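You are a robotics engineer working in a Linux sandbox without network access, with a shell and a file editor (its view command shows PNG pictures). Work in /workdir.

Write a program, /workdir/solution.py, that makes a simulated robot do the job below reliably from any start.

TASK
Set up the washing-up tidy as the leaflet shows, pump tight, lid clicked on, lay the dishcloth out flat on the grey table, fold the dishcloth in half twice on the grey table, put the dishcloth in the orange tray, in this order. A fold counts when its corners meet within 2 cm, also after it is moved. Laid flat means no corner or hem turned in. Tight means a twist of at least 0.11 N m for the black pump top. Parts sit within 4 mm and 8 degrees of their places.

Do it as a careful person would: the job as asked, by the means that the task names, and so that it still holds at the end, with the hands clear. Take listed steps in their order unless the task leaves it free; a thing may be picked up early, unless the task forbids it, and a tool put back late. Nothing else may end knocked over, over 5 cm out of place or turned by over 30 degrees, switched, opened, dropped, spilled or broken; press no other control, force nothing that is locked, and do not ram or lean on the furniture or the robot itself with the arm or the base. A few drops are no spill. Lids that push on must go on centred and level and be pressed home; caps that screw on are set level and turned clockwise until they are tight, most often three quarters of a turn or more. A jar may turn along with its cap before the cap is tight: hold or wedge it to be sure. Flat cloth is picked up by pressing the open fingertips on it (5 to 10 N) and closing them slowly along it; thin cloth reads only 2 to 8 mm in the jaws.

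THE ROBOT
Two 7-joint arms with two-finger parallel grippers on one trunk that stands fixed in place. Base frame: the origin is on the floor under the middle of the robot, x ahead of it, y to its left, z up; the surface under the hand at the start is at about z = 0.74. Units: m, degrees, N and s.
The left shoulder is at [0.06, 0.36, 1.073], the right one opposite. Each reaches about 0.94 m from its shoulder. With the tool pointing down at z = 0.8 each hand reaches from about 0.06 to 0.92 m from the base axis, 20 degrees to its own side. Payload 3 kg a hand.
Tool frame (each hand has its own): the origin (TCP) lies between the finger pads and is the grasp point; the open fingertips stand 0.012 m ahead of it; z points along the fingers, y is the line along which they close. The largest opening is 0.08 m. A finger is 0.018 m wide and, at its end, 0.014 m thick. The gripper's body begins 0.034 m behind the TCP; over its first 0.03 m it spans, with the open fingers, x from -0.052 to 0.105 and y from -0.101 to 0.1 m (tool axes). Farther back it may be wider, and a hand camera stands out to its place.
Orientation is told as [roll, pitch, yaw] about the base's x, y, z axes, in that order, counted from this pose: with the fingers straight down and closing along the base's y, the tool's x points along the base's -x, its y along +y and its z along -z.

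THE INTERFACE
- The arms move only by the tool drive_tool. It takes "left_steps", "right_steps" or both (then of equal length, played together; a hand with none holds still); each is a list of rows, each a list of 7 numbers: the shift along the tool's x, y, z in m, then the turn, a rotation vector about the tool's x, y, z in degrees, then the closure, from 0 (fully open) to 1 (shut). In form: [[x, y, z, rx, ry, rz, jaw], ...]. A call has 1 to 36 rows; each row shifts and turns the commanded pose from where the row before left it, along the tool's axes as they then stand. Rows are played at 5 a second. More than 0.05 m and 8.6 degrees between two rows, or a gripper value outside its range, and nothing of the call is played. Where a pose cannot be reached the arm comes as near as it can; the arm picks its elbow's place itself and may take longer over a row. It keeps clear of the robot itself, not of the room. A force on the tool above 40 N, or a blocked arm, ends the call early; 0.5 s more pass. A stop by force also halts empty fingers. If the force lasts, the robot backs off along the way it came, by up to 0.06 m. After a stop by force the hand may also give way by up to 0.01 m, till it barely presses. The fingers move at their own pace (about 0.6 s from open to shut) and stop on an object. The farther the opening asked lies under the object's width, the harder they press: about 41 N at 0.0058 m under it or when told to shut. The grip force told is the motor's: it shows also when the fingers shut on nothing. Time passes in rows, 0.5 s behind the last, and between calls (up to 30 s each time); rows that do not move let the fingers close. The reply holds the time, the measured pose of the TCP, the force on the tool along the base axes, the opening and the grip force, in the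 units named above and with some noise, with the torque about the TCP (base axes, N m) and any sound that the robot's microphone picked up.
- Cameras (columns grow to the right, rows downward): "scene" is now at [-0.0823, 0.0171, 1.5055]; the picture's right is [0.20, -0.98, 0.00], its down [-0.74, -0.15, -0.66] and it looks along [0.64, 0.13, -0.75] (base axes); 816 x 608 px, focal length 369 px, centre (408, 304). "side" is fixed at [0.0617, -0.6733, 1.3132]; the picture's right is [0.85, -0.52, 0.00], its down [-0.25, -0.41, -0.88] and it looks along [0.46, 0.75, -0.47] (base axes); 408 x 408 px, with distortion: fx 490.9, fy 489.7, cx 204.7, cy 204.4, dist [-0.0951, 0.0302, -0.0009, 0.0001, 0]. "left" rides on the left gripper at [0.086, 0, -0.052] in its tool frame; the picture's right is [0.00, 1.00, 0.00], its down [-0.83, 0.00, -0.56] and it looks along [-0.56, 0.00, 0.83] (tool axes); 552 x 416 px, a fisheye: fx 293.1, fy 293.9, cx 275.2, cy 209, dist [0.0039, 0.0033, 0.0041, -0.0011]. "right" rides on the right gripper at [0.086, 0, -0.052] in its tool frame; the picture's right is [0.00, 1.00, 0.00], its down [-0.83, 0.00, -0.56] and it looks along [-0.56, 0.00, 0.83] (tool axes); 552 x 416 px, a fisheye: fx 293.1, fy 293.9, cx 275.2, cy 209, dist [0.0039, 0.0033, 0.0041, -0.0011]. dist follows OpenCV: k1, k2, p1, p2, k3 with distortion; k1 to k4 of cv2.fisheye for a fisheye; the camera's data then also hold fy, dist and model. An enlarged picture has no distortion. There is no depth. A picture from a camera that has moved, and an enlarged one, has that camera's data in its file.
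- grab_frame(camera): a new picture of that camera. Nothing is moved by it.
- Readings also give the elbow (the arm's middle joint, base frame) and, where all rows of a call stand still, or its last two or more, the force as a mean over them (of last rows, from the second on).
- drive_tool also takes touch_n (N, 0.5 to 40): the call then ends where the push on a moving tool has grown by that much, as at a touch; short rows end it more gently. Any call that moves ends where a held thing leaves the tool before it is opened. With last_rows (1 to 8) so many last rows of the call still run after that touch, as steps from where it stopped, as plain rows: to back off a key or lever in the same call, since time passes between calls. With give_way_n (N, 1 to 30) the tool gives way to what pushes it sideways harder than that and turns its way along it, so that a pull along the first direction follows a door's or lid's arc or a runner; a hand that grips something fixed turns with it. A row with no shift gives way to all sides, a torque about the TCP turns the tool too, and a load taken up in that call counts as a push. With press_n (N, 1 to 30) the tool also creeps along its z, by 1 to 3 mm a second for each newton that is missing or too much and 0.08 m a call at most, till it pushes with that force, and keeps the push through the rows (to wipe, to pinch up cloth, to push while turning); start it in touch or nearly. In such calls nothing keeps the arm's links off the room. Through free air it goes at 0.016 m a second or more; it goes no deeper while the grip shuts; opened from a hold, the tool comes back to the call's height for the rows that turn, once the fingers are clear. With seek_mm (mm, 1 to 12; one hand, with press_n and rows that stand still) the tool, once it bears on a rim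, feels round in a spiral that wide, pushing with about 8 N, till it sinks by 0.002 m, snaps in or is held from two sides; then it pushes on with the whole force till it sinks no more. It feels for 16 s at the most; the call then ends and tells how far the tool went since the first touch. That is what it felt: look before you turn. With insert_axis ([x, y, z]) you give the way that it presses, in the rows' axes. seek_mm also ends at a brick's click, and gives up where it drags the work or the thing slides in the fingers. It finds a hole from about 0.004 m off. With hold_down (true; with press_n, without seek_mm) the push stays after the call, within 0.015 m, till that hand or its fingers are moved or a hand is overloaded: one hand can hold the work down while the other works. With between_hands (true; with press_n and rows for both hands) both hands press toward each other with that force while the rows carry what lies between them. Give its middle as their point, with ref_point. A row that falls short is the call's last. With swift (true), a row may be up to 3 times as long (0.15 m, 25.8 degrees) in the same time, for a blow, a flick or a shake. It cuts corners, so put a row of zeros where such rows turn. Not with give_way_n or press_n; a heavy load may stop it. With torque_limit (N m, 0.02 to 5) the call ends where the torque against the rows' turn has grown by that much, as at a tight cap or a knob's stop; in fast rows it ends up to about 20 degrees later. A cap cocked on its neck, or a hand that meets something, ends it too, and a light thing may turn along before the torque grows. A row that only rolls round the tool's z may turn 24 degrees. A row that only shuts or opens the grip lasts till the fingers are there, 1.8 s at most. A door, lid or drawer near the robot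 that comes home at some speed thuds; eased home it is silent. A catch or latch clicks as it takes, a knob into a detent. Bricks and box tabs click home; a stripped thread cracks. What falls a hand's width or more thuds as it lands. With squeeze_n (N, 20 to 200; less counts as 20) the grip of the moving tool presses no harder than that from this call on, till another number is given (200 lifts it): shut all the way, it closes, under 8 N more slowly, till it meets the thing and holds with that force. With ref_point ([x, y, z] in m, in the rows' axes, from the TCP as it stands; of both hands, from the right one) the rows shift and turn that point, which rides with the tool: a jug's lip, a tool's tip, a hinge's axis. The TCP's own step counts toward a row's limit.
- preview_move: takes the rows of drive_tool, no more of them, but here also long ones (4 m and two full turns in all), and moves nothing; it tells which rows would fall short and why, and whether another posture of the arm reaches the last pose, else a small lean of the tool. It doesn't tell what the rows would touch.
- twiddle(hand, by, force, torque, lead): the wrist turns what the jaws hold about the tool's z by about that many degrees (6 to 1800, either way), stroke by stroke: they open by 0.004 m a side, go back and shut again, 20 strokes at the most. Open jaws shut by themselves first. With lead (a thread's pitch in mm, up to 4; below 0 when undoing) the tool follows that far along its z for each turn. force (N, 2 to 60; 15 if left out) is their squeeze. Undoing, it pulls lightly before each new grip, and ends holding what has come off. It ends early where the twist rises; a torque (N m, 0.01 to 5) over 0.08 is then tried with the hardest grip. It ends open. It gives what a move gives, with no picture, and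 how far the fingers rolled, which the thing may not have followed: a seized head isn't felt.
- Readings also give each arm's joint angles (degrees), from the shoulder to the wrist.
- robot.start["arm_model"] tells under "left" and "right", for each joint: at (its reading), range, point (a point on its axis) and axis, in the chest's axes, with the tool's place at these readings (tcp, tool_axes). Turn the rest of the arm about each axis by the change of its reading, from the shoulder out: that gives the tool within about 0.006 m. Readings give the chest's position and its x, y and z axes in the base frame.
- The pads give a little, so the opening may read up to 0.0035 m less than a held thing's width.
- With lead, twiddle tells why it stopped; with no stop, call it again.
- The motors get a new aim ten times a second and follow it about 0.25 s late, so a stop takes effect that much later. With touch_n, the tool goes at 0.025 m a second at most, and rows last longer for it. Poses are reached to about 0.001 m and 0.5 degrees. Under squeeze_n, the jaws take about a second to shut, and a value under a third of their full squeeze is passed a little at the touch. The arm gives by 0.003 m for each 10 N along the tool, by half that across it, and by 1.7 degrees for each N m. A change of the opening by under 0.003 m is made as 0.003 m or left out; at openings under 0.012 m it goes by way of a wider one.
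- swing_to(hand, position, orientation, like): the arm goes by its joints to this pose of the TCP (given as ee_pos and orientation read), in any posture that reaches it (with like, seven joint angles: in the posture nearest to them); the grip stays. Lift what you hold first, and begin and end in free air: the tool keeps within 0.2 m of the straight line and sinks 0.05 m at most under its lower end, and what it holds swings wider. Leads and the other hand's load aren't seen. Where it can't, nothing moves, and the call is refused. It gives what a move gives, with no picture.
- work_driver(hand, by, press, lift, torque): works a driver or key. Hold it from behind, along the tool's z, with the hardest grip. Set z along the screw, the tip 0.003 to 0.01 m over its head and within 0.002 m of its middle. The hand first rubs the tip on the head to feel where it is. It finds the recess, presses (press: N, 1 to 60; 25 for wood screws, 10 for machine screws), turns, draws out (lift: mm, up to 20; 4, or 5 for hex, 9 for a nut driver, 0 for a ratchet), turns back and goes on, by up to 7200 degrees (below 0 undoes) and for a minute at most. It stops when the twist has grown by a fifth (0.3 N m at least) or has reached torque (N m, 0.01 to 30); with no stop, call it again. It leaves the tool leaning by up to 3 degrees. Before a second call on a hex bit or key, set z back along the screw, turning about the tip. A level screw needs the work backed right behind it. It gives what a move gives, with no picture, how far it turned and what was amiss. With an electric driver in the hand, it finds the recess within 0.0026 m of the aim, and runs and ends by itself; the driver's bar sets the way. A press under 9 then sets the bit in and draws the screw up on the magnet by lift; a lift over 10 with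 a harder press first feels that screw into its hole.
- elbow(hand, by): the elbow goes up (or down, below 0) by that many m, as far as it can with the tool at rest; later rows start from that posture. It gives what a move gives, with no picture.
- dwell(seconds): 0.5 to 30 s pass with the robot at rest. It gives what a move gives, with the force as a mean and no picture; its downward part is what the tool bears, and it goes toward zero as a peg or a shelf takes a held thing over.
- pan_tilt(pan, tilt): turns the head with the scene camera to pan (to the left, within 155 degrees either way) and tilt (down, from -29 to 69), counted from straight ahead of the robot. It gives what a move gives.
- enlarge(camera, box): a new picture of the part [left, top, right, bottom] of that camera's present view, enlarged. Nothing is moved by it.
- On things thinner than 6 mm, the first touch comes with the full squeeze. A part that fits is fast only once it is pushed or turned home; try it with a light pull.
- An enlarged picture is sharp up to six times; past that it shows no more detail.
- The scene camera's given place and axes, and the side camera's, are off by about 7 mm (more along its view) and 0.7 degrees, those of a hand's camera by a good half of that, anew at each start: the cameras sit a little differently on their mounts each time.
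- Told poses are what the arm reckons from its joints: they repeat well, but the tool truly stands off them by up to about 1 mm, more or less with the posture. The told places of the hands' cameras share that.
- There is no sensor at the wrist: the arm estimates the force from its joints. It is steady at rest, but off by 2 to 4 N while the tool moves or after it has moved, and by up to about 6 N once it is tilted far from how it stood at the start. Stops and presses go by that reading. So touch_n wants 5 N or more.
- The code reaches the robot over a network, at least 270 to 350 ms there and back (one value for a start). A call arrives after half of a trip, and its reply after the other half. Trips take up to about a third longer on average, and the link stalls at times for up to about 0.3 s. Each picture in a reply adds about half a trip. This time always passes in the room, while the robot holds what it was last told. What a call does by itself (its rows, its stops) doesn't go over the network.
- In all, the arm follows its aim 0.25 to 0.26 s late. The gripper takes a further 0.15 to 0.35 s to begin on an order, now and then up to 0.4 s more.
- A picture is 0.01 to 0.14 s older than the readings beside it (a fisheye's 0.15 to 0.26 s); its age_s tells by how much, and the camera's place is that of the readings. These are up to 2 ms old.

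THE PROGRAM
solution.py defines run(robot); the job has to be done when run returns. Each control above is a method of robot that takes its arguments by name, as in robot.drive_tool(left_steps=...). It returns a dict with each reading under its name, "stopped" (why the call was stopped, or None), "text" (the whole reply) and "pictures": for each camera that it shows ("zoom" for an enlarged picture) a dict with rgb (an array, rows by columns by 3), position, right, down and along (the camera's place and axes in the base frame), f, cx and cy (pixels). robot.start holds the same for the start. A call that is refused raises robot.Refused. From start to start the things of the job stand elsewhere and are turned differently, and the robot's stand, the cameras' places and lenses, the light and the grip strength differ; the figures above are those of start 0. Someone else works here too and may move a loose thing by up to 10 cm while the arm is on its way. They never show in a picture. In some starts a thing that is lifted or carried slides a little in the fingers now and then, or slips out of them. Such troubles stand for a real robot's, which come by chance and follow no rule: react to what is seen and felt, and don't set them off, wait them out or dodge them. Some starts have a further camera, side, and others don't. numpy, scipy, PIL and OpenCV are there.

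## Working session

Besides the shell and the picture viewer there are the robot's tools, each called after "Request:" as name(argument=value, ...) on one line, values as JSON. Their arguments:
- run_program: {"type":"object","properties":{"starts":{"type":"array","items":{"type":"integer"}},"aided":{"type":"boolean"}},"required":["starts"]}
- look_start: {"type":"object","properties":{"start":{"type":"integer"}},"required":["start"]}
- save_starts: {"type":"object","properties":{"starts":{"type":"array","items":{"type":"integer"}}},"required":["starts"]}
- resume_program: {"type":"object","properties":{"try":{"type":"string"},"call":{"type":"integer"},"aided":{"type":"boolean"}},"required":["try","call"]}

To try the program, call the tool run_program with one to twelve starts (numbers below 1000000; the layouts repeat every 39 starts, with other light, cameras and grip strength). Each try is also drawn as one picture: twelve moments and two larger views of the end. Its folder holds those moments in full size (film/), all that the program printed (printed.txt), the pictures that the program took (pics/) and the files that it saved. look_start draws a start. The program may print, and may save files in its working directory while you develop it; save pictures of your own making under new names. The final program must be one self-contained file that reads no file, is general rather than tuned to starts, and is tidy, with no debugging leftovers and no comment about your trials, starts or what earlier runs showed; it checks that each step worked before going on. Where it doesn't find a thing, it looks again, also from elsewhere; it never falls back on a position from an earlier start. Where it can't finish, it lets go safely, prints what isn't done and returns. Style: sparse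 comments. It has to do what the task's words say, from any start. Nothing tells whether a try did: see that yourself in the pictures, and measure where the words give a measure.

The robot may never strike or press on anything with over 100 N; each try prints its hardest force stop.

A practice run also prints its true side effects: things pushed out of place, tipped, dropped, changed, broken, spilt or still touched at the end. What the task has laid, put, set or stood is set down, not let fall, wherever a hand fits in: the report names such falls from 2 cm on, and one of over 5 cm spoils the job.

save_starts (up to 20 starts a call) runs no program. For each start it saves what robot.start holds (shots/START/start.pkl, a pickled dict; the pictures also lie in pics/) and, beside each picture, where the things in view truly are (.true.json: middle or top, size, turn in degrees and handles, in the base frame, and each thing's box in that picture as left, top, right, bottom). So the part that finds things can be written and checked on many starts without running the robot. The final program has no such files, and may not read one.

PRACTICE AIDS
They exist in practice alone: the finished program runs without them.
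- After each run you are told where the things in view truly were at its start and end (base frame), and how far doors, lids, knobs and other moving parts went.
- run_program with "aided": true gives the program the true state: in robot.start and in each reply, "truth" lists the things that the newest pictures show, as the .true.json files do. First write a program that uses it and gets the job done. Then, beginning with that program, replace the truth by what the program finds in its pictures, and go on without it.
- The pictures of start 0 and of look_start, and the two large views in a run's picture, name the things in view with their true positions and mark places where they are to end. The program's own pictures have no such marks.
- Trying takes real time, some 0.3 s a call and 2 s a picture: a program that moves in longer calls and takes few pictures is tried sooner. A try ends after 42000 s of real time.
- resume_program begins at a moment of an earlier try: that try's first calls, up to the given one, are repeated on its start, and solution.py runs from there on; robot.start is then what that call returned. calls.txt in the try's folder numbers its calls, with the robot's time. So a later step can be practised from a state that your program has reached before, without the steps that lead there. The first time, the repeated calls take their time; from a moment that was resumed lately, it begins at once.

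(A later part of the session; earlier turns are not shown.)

```bash
cd /workdir; ls; wc -l src/*.py; cat dev/b.sh; cat src/g_laundry.py
```

```text
dev
pics
runs
shots
solution.py
src
start0
   452 src/a_core.py
    78 src/b_room.py
    70 src/c_view.py
   387 src/d_parts.py
   153 src/e_sheet.py
   345 src/f_tidy.py
   150 src/g_courses.py
   484 src/g_laundry.py
    18 src/h_run.py
  2137 total
cd /workdir
if [ "$1" = final ]; then python3 dev/build.py final src/a_core.py src/b_room.py src/c_view.py src/e_sheet.py src/d_parts.py src/f_tidy.py src/g_courses.py src/g_laundry.py src/h_run.py
else python3 dev/build.py $2 src/a_core.py src/b_room.py src/c_view.py dev/told.py src/e_sheet.py src/d_parts.py src/f_tidy.py src/g_courses.py src/g_laundry.py src/h_run.py dev/$1.py; fi
# ---------------------------------------------------------------- the dishcloth

# How to pinch a corner: how far inside it, at what angle to its bisector, and from what opening.
Nip = namedtuple('Nip', 'depth angle opening')
NIPS = [Nip(0.031, 90, 0.046), Nip(0.02, 0, 0.036), Nip(0.026, 90, 0.056)]
FLIPS = (-90, 90)
HEM_GRIP, CORNER_GRIP = 0.018, 0.026
SCOOPED = 9  # steps in a scoop


def pressing(pos, closing, gap):
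    return [Mark(pos + 0.034 * UP, closing, 0, gap, 0.025), Mark(pos + 0.0135 * UP, closing, 0, gap, 0.005)]


def pinching(pos, closing, gap):
    way = pressing(pos, closing, gap)
    return way + [way[1]._replace(gap=0.014, pace=0.0023), way[1]._replace(gap=0, pace=0.03), Mark(pos + 0.03 * UP, closing, 0, 0, 0.01)]


def stroking(corner, inward, closing):
    """Skims outward over a corner, which turns back what stands up there, and pats it down."""
    way = [(0.1, 0.05, 0.04), (0.095, 0.02, 0.015), (0.06, 0.0175, 0.015), (0.012, 0.0175, 0.01), (0.012, 0.013, 0.002), (0.012, 0.05, 0.02)]
    return [Mark(corner + inset * inward + height * UP, closing, 0, 0, pace) for inset, height, pace in way]


def dropping(pos, closing, side):
    low = at_height(pos, TABLE + 0.024)
    return [Mark(low, closing, 0, gap, 0.01) for gap in (0, 0.014, 0.046)] + [Mark(low + (0.02, 0.02 * side, 0.09), closing, 0, 0.046, 0.02)]


def scooping(tip, front, depth, tilt):
    """The lower finger goes under cloth that overhangs the table, turns it up and waits there for the other finger."""
    sine, cosine, overhang = np.sin(np.radians(tilt)), np.cos(np.radians(tilt)), front - tip[0]
    outside, under, top = -overhang - 0.008, min(depth * sine + 0.002 - 0.87 * overhang, -0.003), depth + 0.004 - overhang
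    sunk = min(0.027, 0.078 * sine - 0.014)
    fingertip = [(outside, 0.025, 0.078, 0.025), (outside, -0.4 * sunk, 0.078, 0.012), (outside + 0.6 * sunk * sine, -sunk, 0.078, 0.006),
                 (under, -sunk, 0.078, 0.012), (under, -0.01, 0.078, 0.005), (0.6 * under + 0.4 * top, 0.002, 0.078, 0.005),
                 (top, 0.014, 0.06, 0.005), (top, 0.014, 0.014, 0.005), (top, 0.014, 0, 0.03)]
    return [Mark(vec(front + x, tip[1], TABLE + z) + gap / 2 * vec(cosine, 0, sine) - 0.012 * vec(sine, 0, -cosine), 0, tilt, gap, pace)
            for x, z, gap, pace in fingertip]


def landing(goal, tilt, side):
    """Lays a scooped hem down on `goal` and sweeps the rear finger over it."""
    end = goal + (0.012 * np.sin(np.radians(tilt)) - 0.028, 0, 0.028)
    return [Mark(end, 0, -tilt, gap, 0.015) for gap in (0, 0.014, 0.022)] + [
        Mark(end + (0.04, 0, 0.004), 0, -0.8 * tilt, 0.022, 0.012), Mark(end + (0.04, 0.02 * side, 0.08), 0, -0.3 * tilt, 0.022, 0.02)]


def paging(tip, goal, tilt, end_tilt):
    """Carries a scooped hem over to the far one like a page."""
    arc = [(0.14, 0.25, tilt), (0.325, 0.375, 0.6 * tilt), (0.5, 0.41, 0), (0.675, 0.36, -0.6 * end_tilt), (0.81, 0.24, -end_tilt)]
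    return [Mark(tip + share * (goal - tip) + height * norm(goal - tip) * UP, 0, angle, 0, 0.02) for share, height, angle in arc]


def stowing(start, goal, turn, tilt, end_tilt):
    """Lifts the packet by its corner and trails it down so that this corner ends on `goal`."""
    lifted, over = start + (0.13, 0, 0.22), goal + 0.21 * heading(turn) + 0.25 * UP
    way = [Mark(start + (0.04, 0, 0.08), 0, tilt, 0, 0.025)] + [Mark(lifted + s * (over - lifted), s * turn, 15, 0, 0.025) for s in (0, 0.5, 1)]
    trail = [(0.2, 0.2, 0), (0.13, 0.14, 0), (0.07, 0.085, 0), (0.024, 0.04, 0), (0.024, 0.04, 0.014), (0.024, 0.042, 0.026),
             (-0.02, 0.055, 0.026), (-0.02, 0.12, 0.026)]
    return way + [Mark(goal + reach * heading(turn) + height * UP, turn, end_tilt, gap, 0.015) for reach, height, gap in trail]


class Laundry:
    """Lays the dishcloth flat, folds it and puts it in the tray, which is slid out of the way meanwhile."""

    def __init__(self, body, room, eyes):
        self.body, self.room, self.eyes, self.crew = body, room, eyes, Crew(body, room)
        self.front, self.near = room.front, min(room.front + 0.027, 0.46)
        self.lane = np.clip(room.wall - 0.609, -0.025, 0.02 if self.front > 0.27 else 0.005)
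        self.middle = vec(self.front + 0.2, self.lane, TABLE)
        self.centre = room.cloth[:, :3].mean(0)
        # A table close to the robot leaves less room for a tilted hand.
        self.tilt, self.overhang, self.behind = (35, 0.019, 0.05) if self.front > 0.27 else (20, 0.013, 0.035)
        self.home, self.rounds, self.fumbles = None, iter(range(45)), 0

    def work(self):
        self.home = self.eyes.find_tray()
        for attempt in range(3):
            try:
                self.make_room()
                quad = self.lay_flat()
                for step in (self.fold, self.fold, self.stow):
                    quad = np.roll(self.check_shape(self.insist(step, quad)), 1, 0)
                tray = self.room.things['tray']
                if (np.abs((quad - tray.pos) @ tray.axes) > np.array(BOXES['tray']) / 2).any():
                    raise Trouble('the dishcloth is not in the tray')
                return
            except Trouble as trouble:
                log('TROUBLE', trouble)  #DEV
                self.withdraw()
                if attempt == 2:
                    self.move_tray(self.home)
                    raise trouble

    def insist(self, step, quad):
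        """Repeats a step that fails, for as long as the cloth keeps its shape."""
        self.quad = quad
        for _ in range(3):
            try:
                return step(self.quad)
            except Trouble as trouble:
                log('TROUBLE', trouble)  #DEV
                self.withdraw()
                seen = self.look()
                if self.pull_in(seen):
                    seen = self.look()
                self.quad = matched(seen.quad(), self.quad)
                if np.abs(sides_of(self.quad) - sides_of(quad)).max() > 0.01:
                    raise trouble
        raise Trouble('the dishcloth cannot be gripped')

    def withdraw(self):
        """Lowers what is still held over the table, lets go and lifts the hands."""
        holding = [hand for hand in self.crew.hands if hand.jaw == 1 and hand.gap > 0.001 and hand.pos[2] > TABLE + 0.06]
        if holding:
            self.body.play({hand: hand.path(vec(self.front + 0.27, hand.pos[1], TABLE + 0.05), step=1, count=20) for hand in holding})
        for hand in self.crew.hands:
            if hand.pos[2] < TABLE + 0.06 or hand in holding:
                hand.set_gap(max(hand.gap, 0.03))
                hand.move(at_height(hand.pos, max(hand.pos[2], TABLE + 0.1)))

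    def look(self):
        seen = self.eyes.find_cloth(at_height(self.centre, TABLE))
        self.centre = at_height(seen.centre, TABLE)
        return seen

    def make_room(self):
        """Gets the cloth off the tray and the tray to the back of the table."""
        parked = upright((min(self.front + 0.55, 0.94), self.room.wall - 0.789, TABLE), 90)
        for _ in range(3):
            seen, tray = self.look(), self.room.things['tray']
            inside = solids_of('tray', tray)[0](seen.grid[seen.mask > 0] + 0.008 * UP) < -0.004
            if inside.mean() < 0.003:
                break
            if inside.mean() > 0.25:
                self.drag_out(self.centre + 0.004 * UP)
            else:
                self.slide(self.centre, self.centre + 0.08 * LEFT)
        self.move_tray(parked)

    def move_tray(self, goal):
        """Slides the tray by its near rim, sideways at the front of the table and lengthwise along the counter."""
        crew, hand = self.crew, self.body.right
        for _ in range(5):
            tray = self.eyes.find_tray()
            ahead = [max((sign * pose.axes[:, 1] for sign in (1, -1)), key=lambda a: a[0]) for pose in (tray, goal)]
            (start, end), yaws = (pose.pos - 0.1185 * a + 0.02 * UP for pose, a in zip((tray, goal), ahead)), bearing(np.array(ahead))
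            if norm(tray.pos - goal.pos) < 0.012 and abs(yaws[1] - yaws[0]) < 6:
                return
            back = int(end[0] > start[0])
            bend = vec(min(start[0], end[0]), (start, end)[back][1], end[2]), yaws[back]
            way = lambda pos, yaw: [
                Mark(start + 0.03 * UP, yaws[0], 0, 0.03, 0.025), Mark(start, yaws[0], 0, 0.03, 0.01), Mark(start, yaws[0], 0, 0, 0.03),
                Mark(*bend, 0, 0, 0.02), Mark(pos, yaw, 0, 0, 0.025), Mark(pos, yaw, 0, 0.03, 0.03), Mark(pos + 0.1 * UP, yaw, 0, 0.03, 0.03)]
            courses = [Course(cost + abs(lean) / 10, steps_of(hand, way(*stop), flip, lean), stop)
                       for cost, stop in ((0, (end, yaws[1])), (8, bend)) for flip in FLIPS for lean in (0, -8, 8, -16, 16)]
            plan = crew.alone(lambda _: courses, 'tray', hands=[hand])
            crew.arrive(plan)
            if crew.perform(plan, 1, 2, touch_n=8) or crew.perform(plan, 2, 3) or hand.gap < 0.001:
                crew.back_out(plan)
            else:
                crew.perform(plan, 3)
                pos, yaw = plan[hand].tag
                self.room.things['tray'] = upright(at_height(pos, TABLE) + 0.1185 * heading(yaw), yaw + 90)
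        raise Trouble('the tray does not go where it should')

    def slide(self, start, end, turn=0.0, gap=0.07):
        """Drags the cloth under the fingertips."""
        def courses(hand):
            way = lambda closing: pressing(start, closing, gap) + [
                Mark(start + share * (end - start) + height * UP, closing + share * turn, 0, gap, 0.012)
                for share, height in ((0.33, 0.0135), (0.67, 0.0135), (1, 0.0135), (1, 0.07))]
            return [Course(0, steps_of(hand, way(closing), 90), closing) for closing in range(-180, 180, 30)]

        log('SLIDE', start[:2].round(3), end[:2].round(3), round(turn)); mark(start, end)  #DEV
        plan = self.crew.alone(courses)
        self.crew.arrive(plan)
        self.crew.bear(plan, 4, None)
        self.centre = self.centre + (end - start) * (gap > 0)

    def pull_in(self, seen):
        """Slides the cloth onto the table if it hangs over the edge; gives whether it did."""
        overhangs = seen.edge[:, 0].min() < self.front + 0.003
        if overhangs:
            start = vec(max(self.centre[0], self.front + 0.04), self.centre[1:])
            self.slide(start, start + 0.05 * AHEAD)
        return overhangs

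    def drag_out(self, pos):
        """Picks the cloth up with one hand and trails it over the free part of the table."""
        stops = [pos + 0.3 * UP, self.middle + (-0.1, 0, 0.33), self.middle + (0.13, 0, 0.04)]

        def courses(hand):
            way = lambda closing: pinching(pos, closing, 0.056) + [Mark(p, closing, 0, 0, 0.03) for p in stops] + dropping(stops[-1], closing, 0)
            return [Course(0, steps_of(hand, way(closing), 90), closing) for closing in range(-180, 180, 30)]

        log('DRAG OUT'); mark(pos, text='drag out')  #DEV
        plan = self.crew.alone(courses, 'tray')
        self.crew.arrive(plan)
        self.crew.bear(plan, 8, 4)
        self.crew.check_grip(plan, 0.0012, 0.03)
        self.crew.perform(plan, 4)
        self.centre = self.middle

    def lay_flat(self):
        """Spreads the cloth by two corners, then turns it over and smooths it till it is quite flat."""
        tugs, misses, shares, smoothed, swivelled, passes = 0, 0, [], False, False, 0.9
        for _ in self.rounds:
            seen = self.look()
            try:
                if self.pull_in(seen):
                    continue
                if seen.share > 0.95 and not smoothed:
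                    smoothed = True
                    self.smooth(seen.quad(), (2, 1), (3, 0))
                    continue
                flat = shares and seen.share > 0.9 and seen.flaw() < passes
                if flat and sides_of(seen.quad())[0] < CLOTH.mean():
                    return seen.quad()
                gaining = len(shares) < (4 if seen.share > 0.9 else 2) or seen.share > max(shares) + 0.03
                if flat or not gaining and not swivelled and seen.share > 0.75:
                    shares, smoothed, swivelled = [0] if flat else [], False, True
                    self.swivel(seen.quad())
                elif gaining and misses < 3 and seen.share > 0.55 and np.diff(seen.near_side()) > 0.19:
                    smoothed = False
                    self.turn_over(seen)
                    misses, shares, passes = 0, shares + [seen.share], max(passes + 0.1 * (seen.share > 0.9), 1)
                elif seen.share < 0.45 and tugs < 2 and self.tug(seen):
                    tugs += 1
                else:
                    self.spread(seen, misses)
                    tugs, misses, shares, smoothed, swivelled = 0, 0, [], False, False
            except Trouble as trouble:
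                log('TROUBLE', trouble)  #DEV
                tugs, misses = 0, misses + 1
                self.withdraw()
        raise Trouble('the dishcloth does not lie flat')

    def swivel(self, quad):
        """Gives the cloth a quarter turn, with the hands on two opposite corners if they can."""
        centre, end = quad.mean(0), self.middle + 0.02 * AHEAD
        log('SWIVEL'); mark(text='swivel')  #DEV
        for quarter, corners in ((90, quad[[3, 1]]), (-90, quad[[0, 2]])):
            turn = quarter + 90 - bearing(quad[0] - quad[1])

            def courses(hand):
                arm = 0.65 * (corners[int(hand.side < 0)] - centre)
                way = lambda closing: pressing(centre + arm, closing, 0.03) + [
                    Mark(centre + min(2 * s, 1) * (end - centre) + spin(s * turn * UP) @ arm + height * UP, closing + s * turn, 0, 0.03, 0.012)
                    for s, height in [(n / 8, 0.0135) for n in range(1, 9)] + [(1, 0.07)]]
                return [Course(0, steps_of(hand, way(closing), 90), closing) for closing in range(-180, 180, 30)]

            try:
                plan = self.crew.together(courses)
            except Trouble:
                continue
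            self.crew.arrive(plan)
            self.centre = end
            return self.crew.bear(plan, 4, None)
        self.slide(centre, end, 90)

    def smooth(self, quad, *groups):
        inward = unit(unit(np.roll(quad, 1, 0) - quad) + unit(np.roll(quad, -1, 0) - quad))
        log('SMOOTH'); mark(text='smooth')  #DEV
        for group in groups:
            way = lambda closing: sum((stroking(quad[i], inward[i], closing) for i in group), [])
            plan = self.crew.alone(lambda hand: [Course(0, steps_of(hand, way(closing), 90), closing) for closing in range(-180, 180, 30)])
            self.crew.arrive(plan)
            self.crew.perform(plan, 1)

    def tug(self, seen):
        """Draws out the less clear end of the likeliest hem; gives whether there was need."""
        for first, second in seen.hems()[:1]:
            tip, chord = max(first, second, key=lambda tip: tip.misfit), first.pos - second.pos
            start = at_height(tip.pos, TABLE) + 0.016 * heading(tip.inward)
            end = start + 0.06 * unit(unit(start - self.centre) + 0.5 * unit(np.cross(chord, UP)))
            if (tip.misfit > 0.2 or norm(chord) < 0.17) and min(start[0], end[0]) > self.front + 0.03:
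                log('TUG %.2f %.2f' % (first.misfit, second.misfit)); mark(first.pos, second.pos, text='tug')  #DEV
                try:
                    self.slide(start, end, gap=0)
                except Trouble:
                    return False
                return True
        return False

    def laying(self, y, drop):
        """Places for a held hem, from which what hangs below it is drawn over the table's edge onto its top."""
        back, end = self.front - self.behind, self.near + drop
        ramp = np.linspace((back, y, TABLE + drop - 0.045), (end - 0.04, y, TABLE + 0.051), 5)
        return [vec(back, y, TABLE + drop + 0.05), *ramp, vec(end, y, TABLE + 0.036)]

    def spread(self, seen, misses):
        """Hangs the cloth from the likeliest hem and lays it down."""
        hems = [hem for hem in seen.hems() if min(tip.pos[0] for tip in hem) > self.front + 0.008][:3]
        first = misses // len(NIPS) % max(len(hems), 1)
        for tips in hems[first:] + hems[:first]:
            for away in (True, False):
                ends = tips if away else tips[::-1]
                if abs(wrap(90 - bearing(ends[0].pos - ends[1].pos))) < 115:
                    try:
                        plan, steps = self.plan_spread(dict(zip(self.crew.hands, ends)), NIPS[misses % len(NIPS)], away)
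                    except Trouble:
                        continue
                    log('SPREAD', 'away' if away else 'toward', ['%.2f' % t.misfit for t in ends], 'nip', misses % 3); mark(*(t.pos for t in ends), text='spread')  #DEV
                    return self.hang_and_lay(plan, steps, 0.0065 + 0.0007 * misses)
            if self.present(*tips):
                return
        tip = min(seen.tips(), key=lambda tip: tip.misfit, default=None)
        self.drag_out(at_height(tip.pos, TABLE) + 0.03 * heading(tip.inward) if tip and misses % 2 == 0 else self.centre)

    def present(self, left, right):
        """Slides the cloth so that these tips lie side by side at its back; gives whether there was need."""
        turn, end = wrap(90 - bearing(left.pos - right.pos)), self.middle + 0.02 * AHEAD
        end[1] -= (spin(turn * UP) @ ((left.pos + right.pos) / 2 - self.centre))[1]
        needed = abs(turn) > 20 or norm(end - self.centre) > 0.05
        if needed:
            self.slide(self.centre, end, np.clip(turn, -90, 90))
        return needed

    def plan_spread(self, tips, nip, away):
        """Gives a plan, and a function for its steps once the span between the hands is known."""
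        places = {hand: at_height(tip.pos, TABLE) + nip.depth * heading(tip.inward) for hand, tip in tips.items()}
        bar = places[self.body.left] - places[self.body.right]
        swing, low = wrap(90 - bearing(bar)), places[self.body.right] + bar / 2 + 0.07 * UP
        top = vec(np.clip(low[0] - 0.1 * away, max(self.front + 0.1, 0.42), 0.62), self.lane, TABLE + 0.37)

        def steps(hand, style, span, drop=0.305):
            (flip, skew, lean, end_lean), inward = style, tips[hand].inward
            start, arm = inward + nip.angle + skew, hand.side * unit(bar) * max(0.46 * norm(bar), 0.1)
            turn = swing + wrap((180 + 45 * hand.side if away else -45 * hand.side) - inward - swing) - skew
            way = pinching(places[hand], start, nip.opening)
            way += [Mark(low + s * (top - low) + spin(s * swing * UP) @ arm, start + s * turn, 0, 0, 0.045 if s else 0.01) for s in np.linspace(0, 1, 7)]
            way += [Mark(top + hand.side * span / 2 * LEFT, start + turn, 0, 0, 0.0035)]
            way += [Mark(pos, start + turn, 0, 0, 0.03) for pos in self.laying(self.lane + hand.side * span / 2, drop)]
            way += dropping(way[-1].pos, start + turn, hand.side)
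            return steps_of(hand, way, flip, np.interp(range(len(way)), [5, 11], [lean, end_lean]))

        leans = [(0, 0), (0, -15), (0, 15), (-15, 0), (15, 0), (-15, -15), (15, 15), (-25, -15), (25, 15)]
        styles = [(flip, skew, *lean) for flip in FLIPS for skew in (0, -20, 20) for lean in leans]
        courses = lambda hand: [Course(abs(s[1]) / 15 + abs(s[2]) / 15 + abs(s[3]) / 30, steps(hand, s, 0.196) + steps(hand, s, 0.28, 0.25)[12:], s)
                                for s in styles]
        return self.crew.together(courses), steps

    def hang_and_lay(self, plan, steps, thickest):
        crew, (left, right) = self.crew, self.crew.hands
        crew.arrive(plan)
        crew.bear(plan, 8, 4)
        crew.check_grip(plan, 0.0012, thickest)
        crew.perform(plan, 4, 5)
        if crew.perform(plan, 5, 6, **({'touch_n': 7} if norm(left.pos - right.pos) < 0.2 else {})):
            crew.back_out(plan)
            raise Trouble('the two grips are too close along the cloth')
        crew.perform(plan, 6, 12)
        if min(left.gap, right.gap) > 0.0008 and norm(left.pos - right.pos) < 0.32:
            crew.play({hand: steps(hand, course.tag, 0.33)[12:13] for hand, course in plan.items()}, touch_n=5)
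        span = max(norm(left.pos - right.pos) - 0.004, 0.196)
        log('   SPAN %.3f' % span, left.gap, right.gap)  #DEV
        crew.play({hand: steps(hand, course.tag, span, CLOTH[int(span < 0.26)] - 0.025)[13:] for hand, course in plan.items()})
        self.centre = self.middle

    def offer(self, quad, count, y, overhang):
        """Slides the cloth till its first one or two corners hang over the table's edge; gives its corners."""
        goal = vec(self.front - overhang, y, TABLE)
        for _ in range(4):
            turn = -bearing(quad[2] - quad[0] if count == 1 else np.cross(quad[0] - quad[1], UP))
            centre, point = quad.mean(0), quad[:count].mean(0)
            told_offer(quad, count, goal)  #DEV
            if np.abs(quad[:count, 0] - goal[0]).max() < 0.006 and abs(point[1] - y) < 0.015 and abs(turn) < 8:
                return quad
            end = goal + spin(turn * UP) @ (centre - point)
            self.slide(centre, end + 0.003 * unit(end - centre), turn)
            meant = end + (quad - centre) @ spin(turn * UP).T
            self.quad = quad = matched(self.look().quad(), meant)
            # What droops shows less overhang than it has.
            droops = quad[:count, 0] < self.front - 0.003
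            quad[:count, 0] = np.where(droops, np.minimum(quad, meant)[:count, 0], quad[:count, 0])
        raise Trouble('the dishcloth does not slide to the edge of the table')

    def scoop(self, plan, least):
        crew = self.crew
        crew.arrive(plan)
        if crew.perform(plan, 1, 2, touch_n=10) or crew.perform(plan, 2, 4, touch_n=10):
            crew.back_out(plan)
            raise Trouble('a finger has met something at the edge of the table')
        crew.perform(plan, 4, SCOOPED)
        self.fumbles += 1
        crew.check_grip(plan, least, 0.012)
        self.fumbles = 0

    def half_span(self, hem):
        """Half the distance between the grips on a hem; they move inward after a miss, as a curled corner slips off the finger."""
        return max(hem / 2 - 0.025 - 0.02 * min(self.fumbles, 2), 0.065)

    def carry_hem(self, courses):
        """Scoops with both hands and goes on, by a new plan if an arm has put its elbow elsewhere."""
        plan = self.crew.together(courses)
        self.scoop(plan, 0.0012)
        if all(abs(hand.q[2] - course.station.q[2]) < 20 for hand, course in plan.items()):
            return self.crew.perform(plan, SCOOPED)
        log('   REPLAN')  #DEV
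        rest = lambda hand: [c._replace(steps=c.steps[SCOOPED:]) for c in courses(hand) if c.tag[0] == plan[hand].tag[0]]
        self.crew.perform(self.crew.together(rest, from_here=True), 0)

    def hem_courses(self, hand, tip, goal, arc, care=0.0):
        """Courses that scoop the hem at `tip`, follow arc(end tilt) and land it on `goal`."""
        ways = {tilt: scooping(tip, self.front, HEM_GRIP, self.tilt) + arc(tilt) + landing(goal, tilt, hand.side) for tilt in (25, 12, 0)}
        leans = [(lean, lean - hand.side * more) for lean in (0, -9, 9, -17, 17, -25, 25) for more in (0, 11)]
        return [Course(np.abs(lean).sum() / 30 + care * abs(lean[0]) + (25 - tilt) / 10, steps_of(hand, way, flip, np.interp(range(len(way)), [10, 12], lean)), (flip, lean, tilt))
                for tilt, way in ways.items() for flip in FLIPS for lean in leans]

    def turn_over(self, seen):
        """Hangs the cloth from its near hem and lays it down again."""
        quad = seen.quad()
        ends, length = seen.near_side(), CLOTH[int(sides_of(quad)[0] < 0.295)]
        reach = ends.mean() + vec(-1, 1) * self.half_span(ends[1] - ends[0])
        log('TURN OVER', reach.round(3), length); mark(text='turn over')  #DEV
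        quad = self.offer(quad, 2, self.lane, self.overhang)
        tips = dict(zip(self.crew.hands, quad[0] + reach[:, None] * unit(quad[1] - quad[0])))

        def courses(hand):
            stops = self.laying(tips[hand][1], length - 0.023)[:-1]
            arc = lambda tilt: [Mark(tips[hand] + (0.035, 0, 0.14), 0, self.tilt / 2, 0, 0.025)] + [
                Mark(pos, 0, -share * tilt, 0, 0.03) for pos, share in zip(stops, (0, 0, 0.2, 0.5, 0.8, 1))]
            return self.hem_courses(hand, tips[hand], vec(self.near + length, tips[hand][1], TABLE), arc)

        self.carry_hem(courses)
        self.centre = self.middle

    def fold(self, quad):
        """Folds the side from the first to the second corner onto the one opposite; gives where the corners should then be."""
        log('FOLD'); mark(text='fold')  #DEV
        allowance, layers, loose = (vec(0.004, 0.001, 0), 2, (2, 3)) if sides_of(quad)[0] > 0.22 else (vec(0, 0.004, 0), 4, (3,))
        if self.fumbles and layers == 2:
            self.smooth(quad, (0, 1))
        quad = self.offer(quad, 2, self.lane, self.overhang)
        near, far, half = quad[:2], quad[:1:-1], self.half_span(sides_of(quad)[0])

        def courses(hand):
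            tip = near.mean(0) + hand.side * half * unit(near[0] - near[1])
            goal = far.mean(0) + hand.side * (half + 0.002) * unit(far[0] - far[1]) + allowance
            return self.hem_courses(hand, tip, goal, lambda tilt: paging(tip, goal, self.tilt, tilt), 0.1)

        self.carry_hem(courses)
        folded = np.vstack([(near + far) / 2, quad[2:]])
        with suppress(Trouble):
            self.smooth(folded + 0.0011 * layers * UP, loose)
        return folded

    def check_shape(self, model):
        """The cloth's corners, if it has the model's shape."""
        self.centre = model.mean(0)
        seen = self.look()
        quad = matched(seen.quad(), model)
        errors = sides_of(quad) - sides_of(model)
        log('   SHAPE sides', np.round(sides_of(quad) * 1000), 'errors', np.round(errors * 1000), 'moved', np.round((quad - model)[:, :2] * 1000).tolist(), 'fill %.2f' % (seen.share * CLOTH.prod() / np.prod(sides_of(quad)) ** 0.5))  #DEV
        if np.abs(errors).max() > 0.018:
            raise Trouble('the corners of the dishcloth do not meet')
        return quad

    def stow(self, quad):
        """Takes the packet by its first corner, where all four of the cloth's lie, and lays it in the tray."""
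        log('STOW'); mark(text='stow')  #DEV
        shape = (quad - quad[0]) @ spin(-bearing(quad[2] - quad[0]) * UP).T
        others = solids_of('tray', self.home) + self.room.solids('cloth', 'tray')[1:]
        ys = self.lane + np.arange(-0.04, 0.2, 0.01)
        rooms = np.array([clearance(others, balls(np.linspace(shape, np.roll(shape, 1, 0), 8).reshape(-1, 3) + (self.front - 0.027, y, TABLE + 0.01))) for y in ys])
        quad = self.offer(quad, 1, ys[np.minimum(rooms, 0.04).argmax()], 0.008 + self.overhang)
        self.move_tray(self.home)
        return self.lay_in(quad)

    def lay_in(self, quad):
        tray, sides = self.room.things['tray'], quad[[1, 3]] - quad[0]
        turns = [wrap(bearing(sign * tray.axes[:, 1]) - bearing(max(sides, key=norm))) for sign in (1, -1)]
        models = {turn: tray.pos + (quad - quad.mean(0)) @ spin(turn * UP).T for turn in turns}
        starts = {tilt: scooping(quad[0], self.front, CORNER_GRIP, tilt) for tilt in (self.tilt, self.tilt - 5)}
        ways = [(abs(turn) / 90 + (self.tilt - tilt) / 3 + (35 - end_tilt) / 10, start + stowing(start[-1].pos, models[turn][0], turn, tilt, end_tilt), turn)
                for turn in turns for tilt, start in starts.items() for end_tilt in (35, 20, 5)]
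        plan = self.crew.alone(lambda hand: [Course(cost + abs(lean) / 15, steps_of(hand, way, flip, np.interp(range(len(way)), [9, 12], [0, lean])), turn)
                                             for cost, way, turn in ways for flip in FLIPS for lean in (0, -12, 12, -24, 24)], 'tray')
        self.scoop(plan, 0.0035)
        self.crew.perform(plan, SCOOPED)
        return models[next(iter(plan.values())).tag]
```

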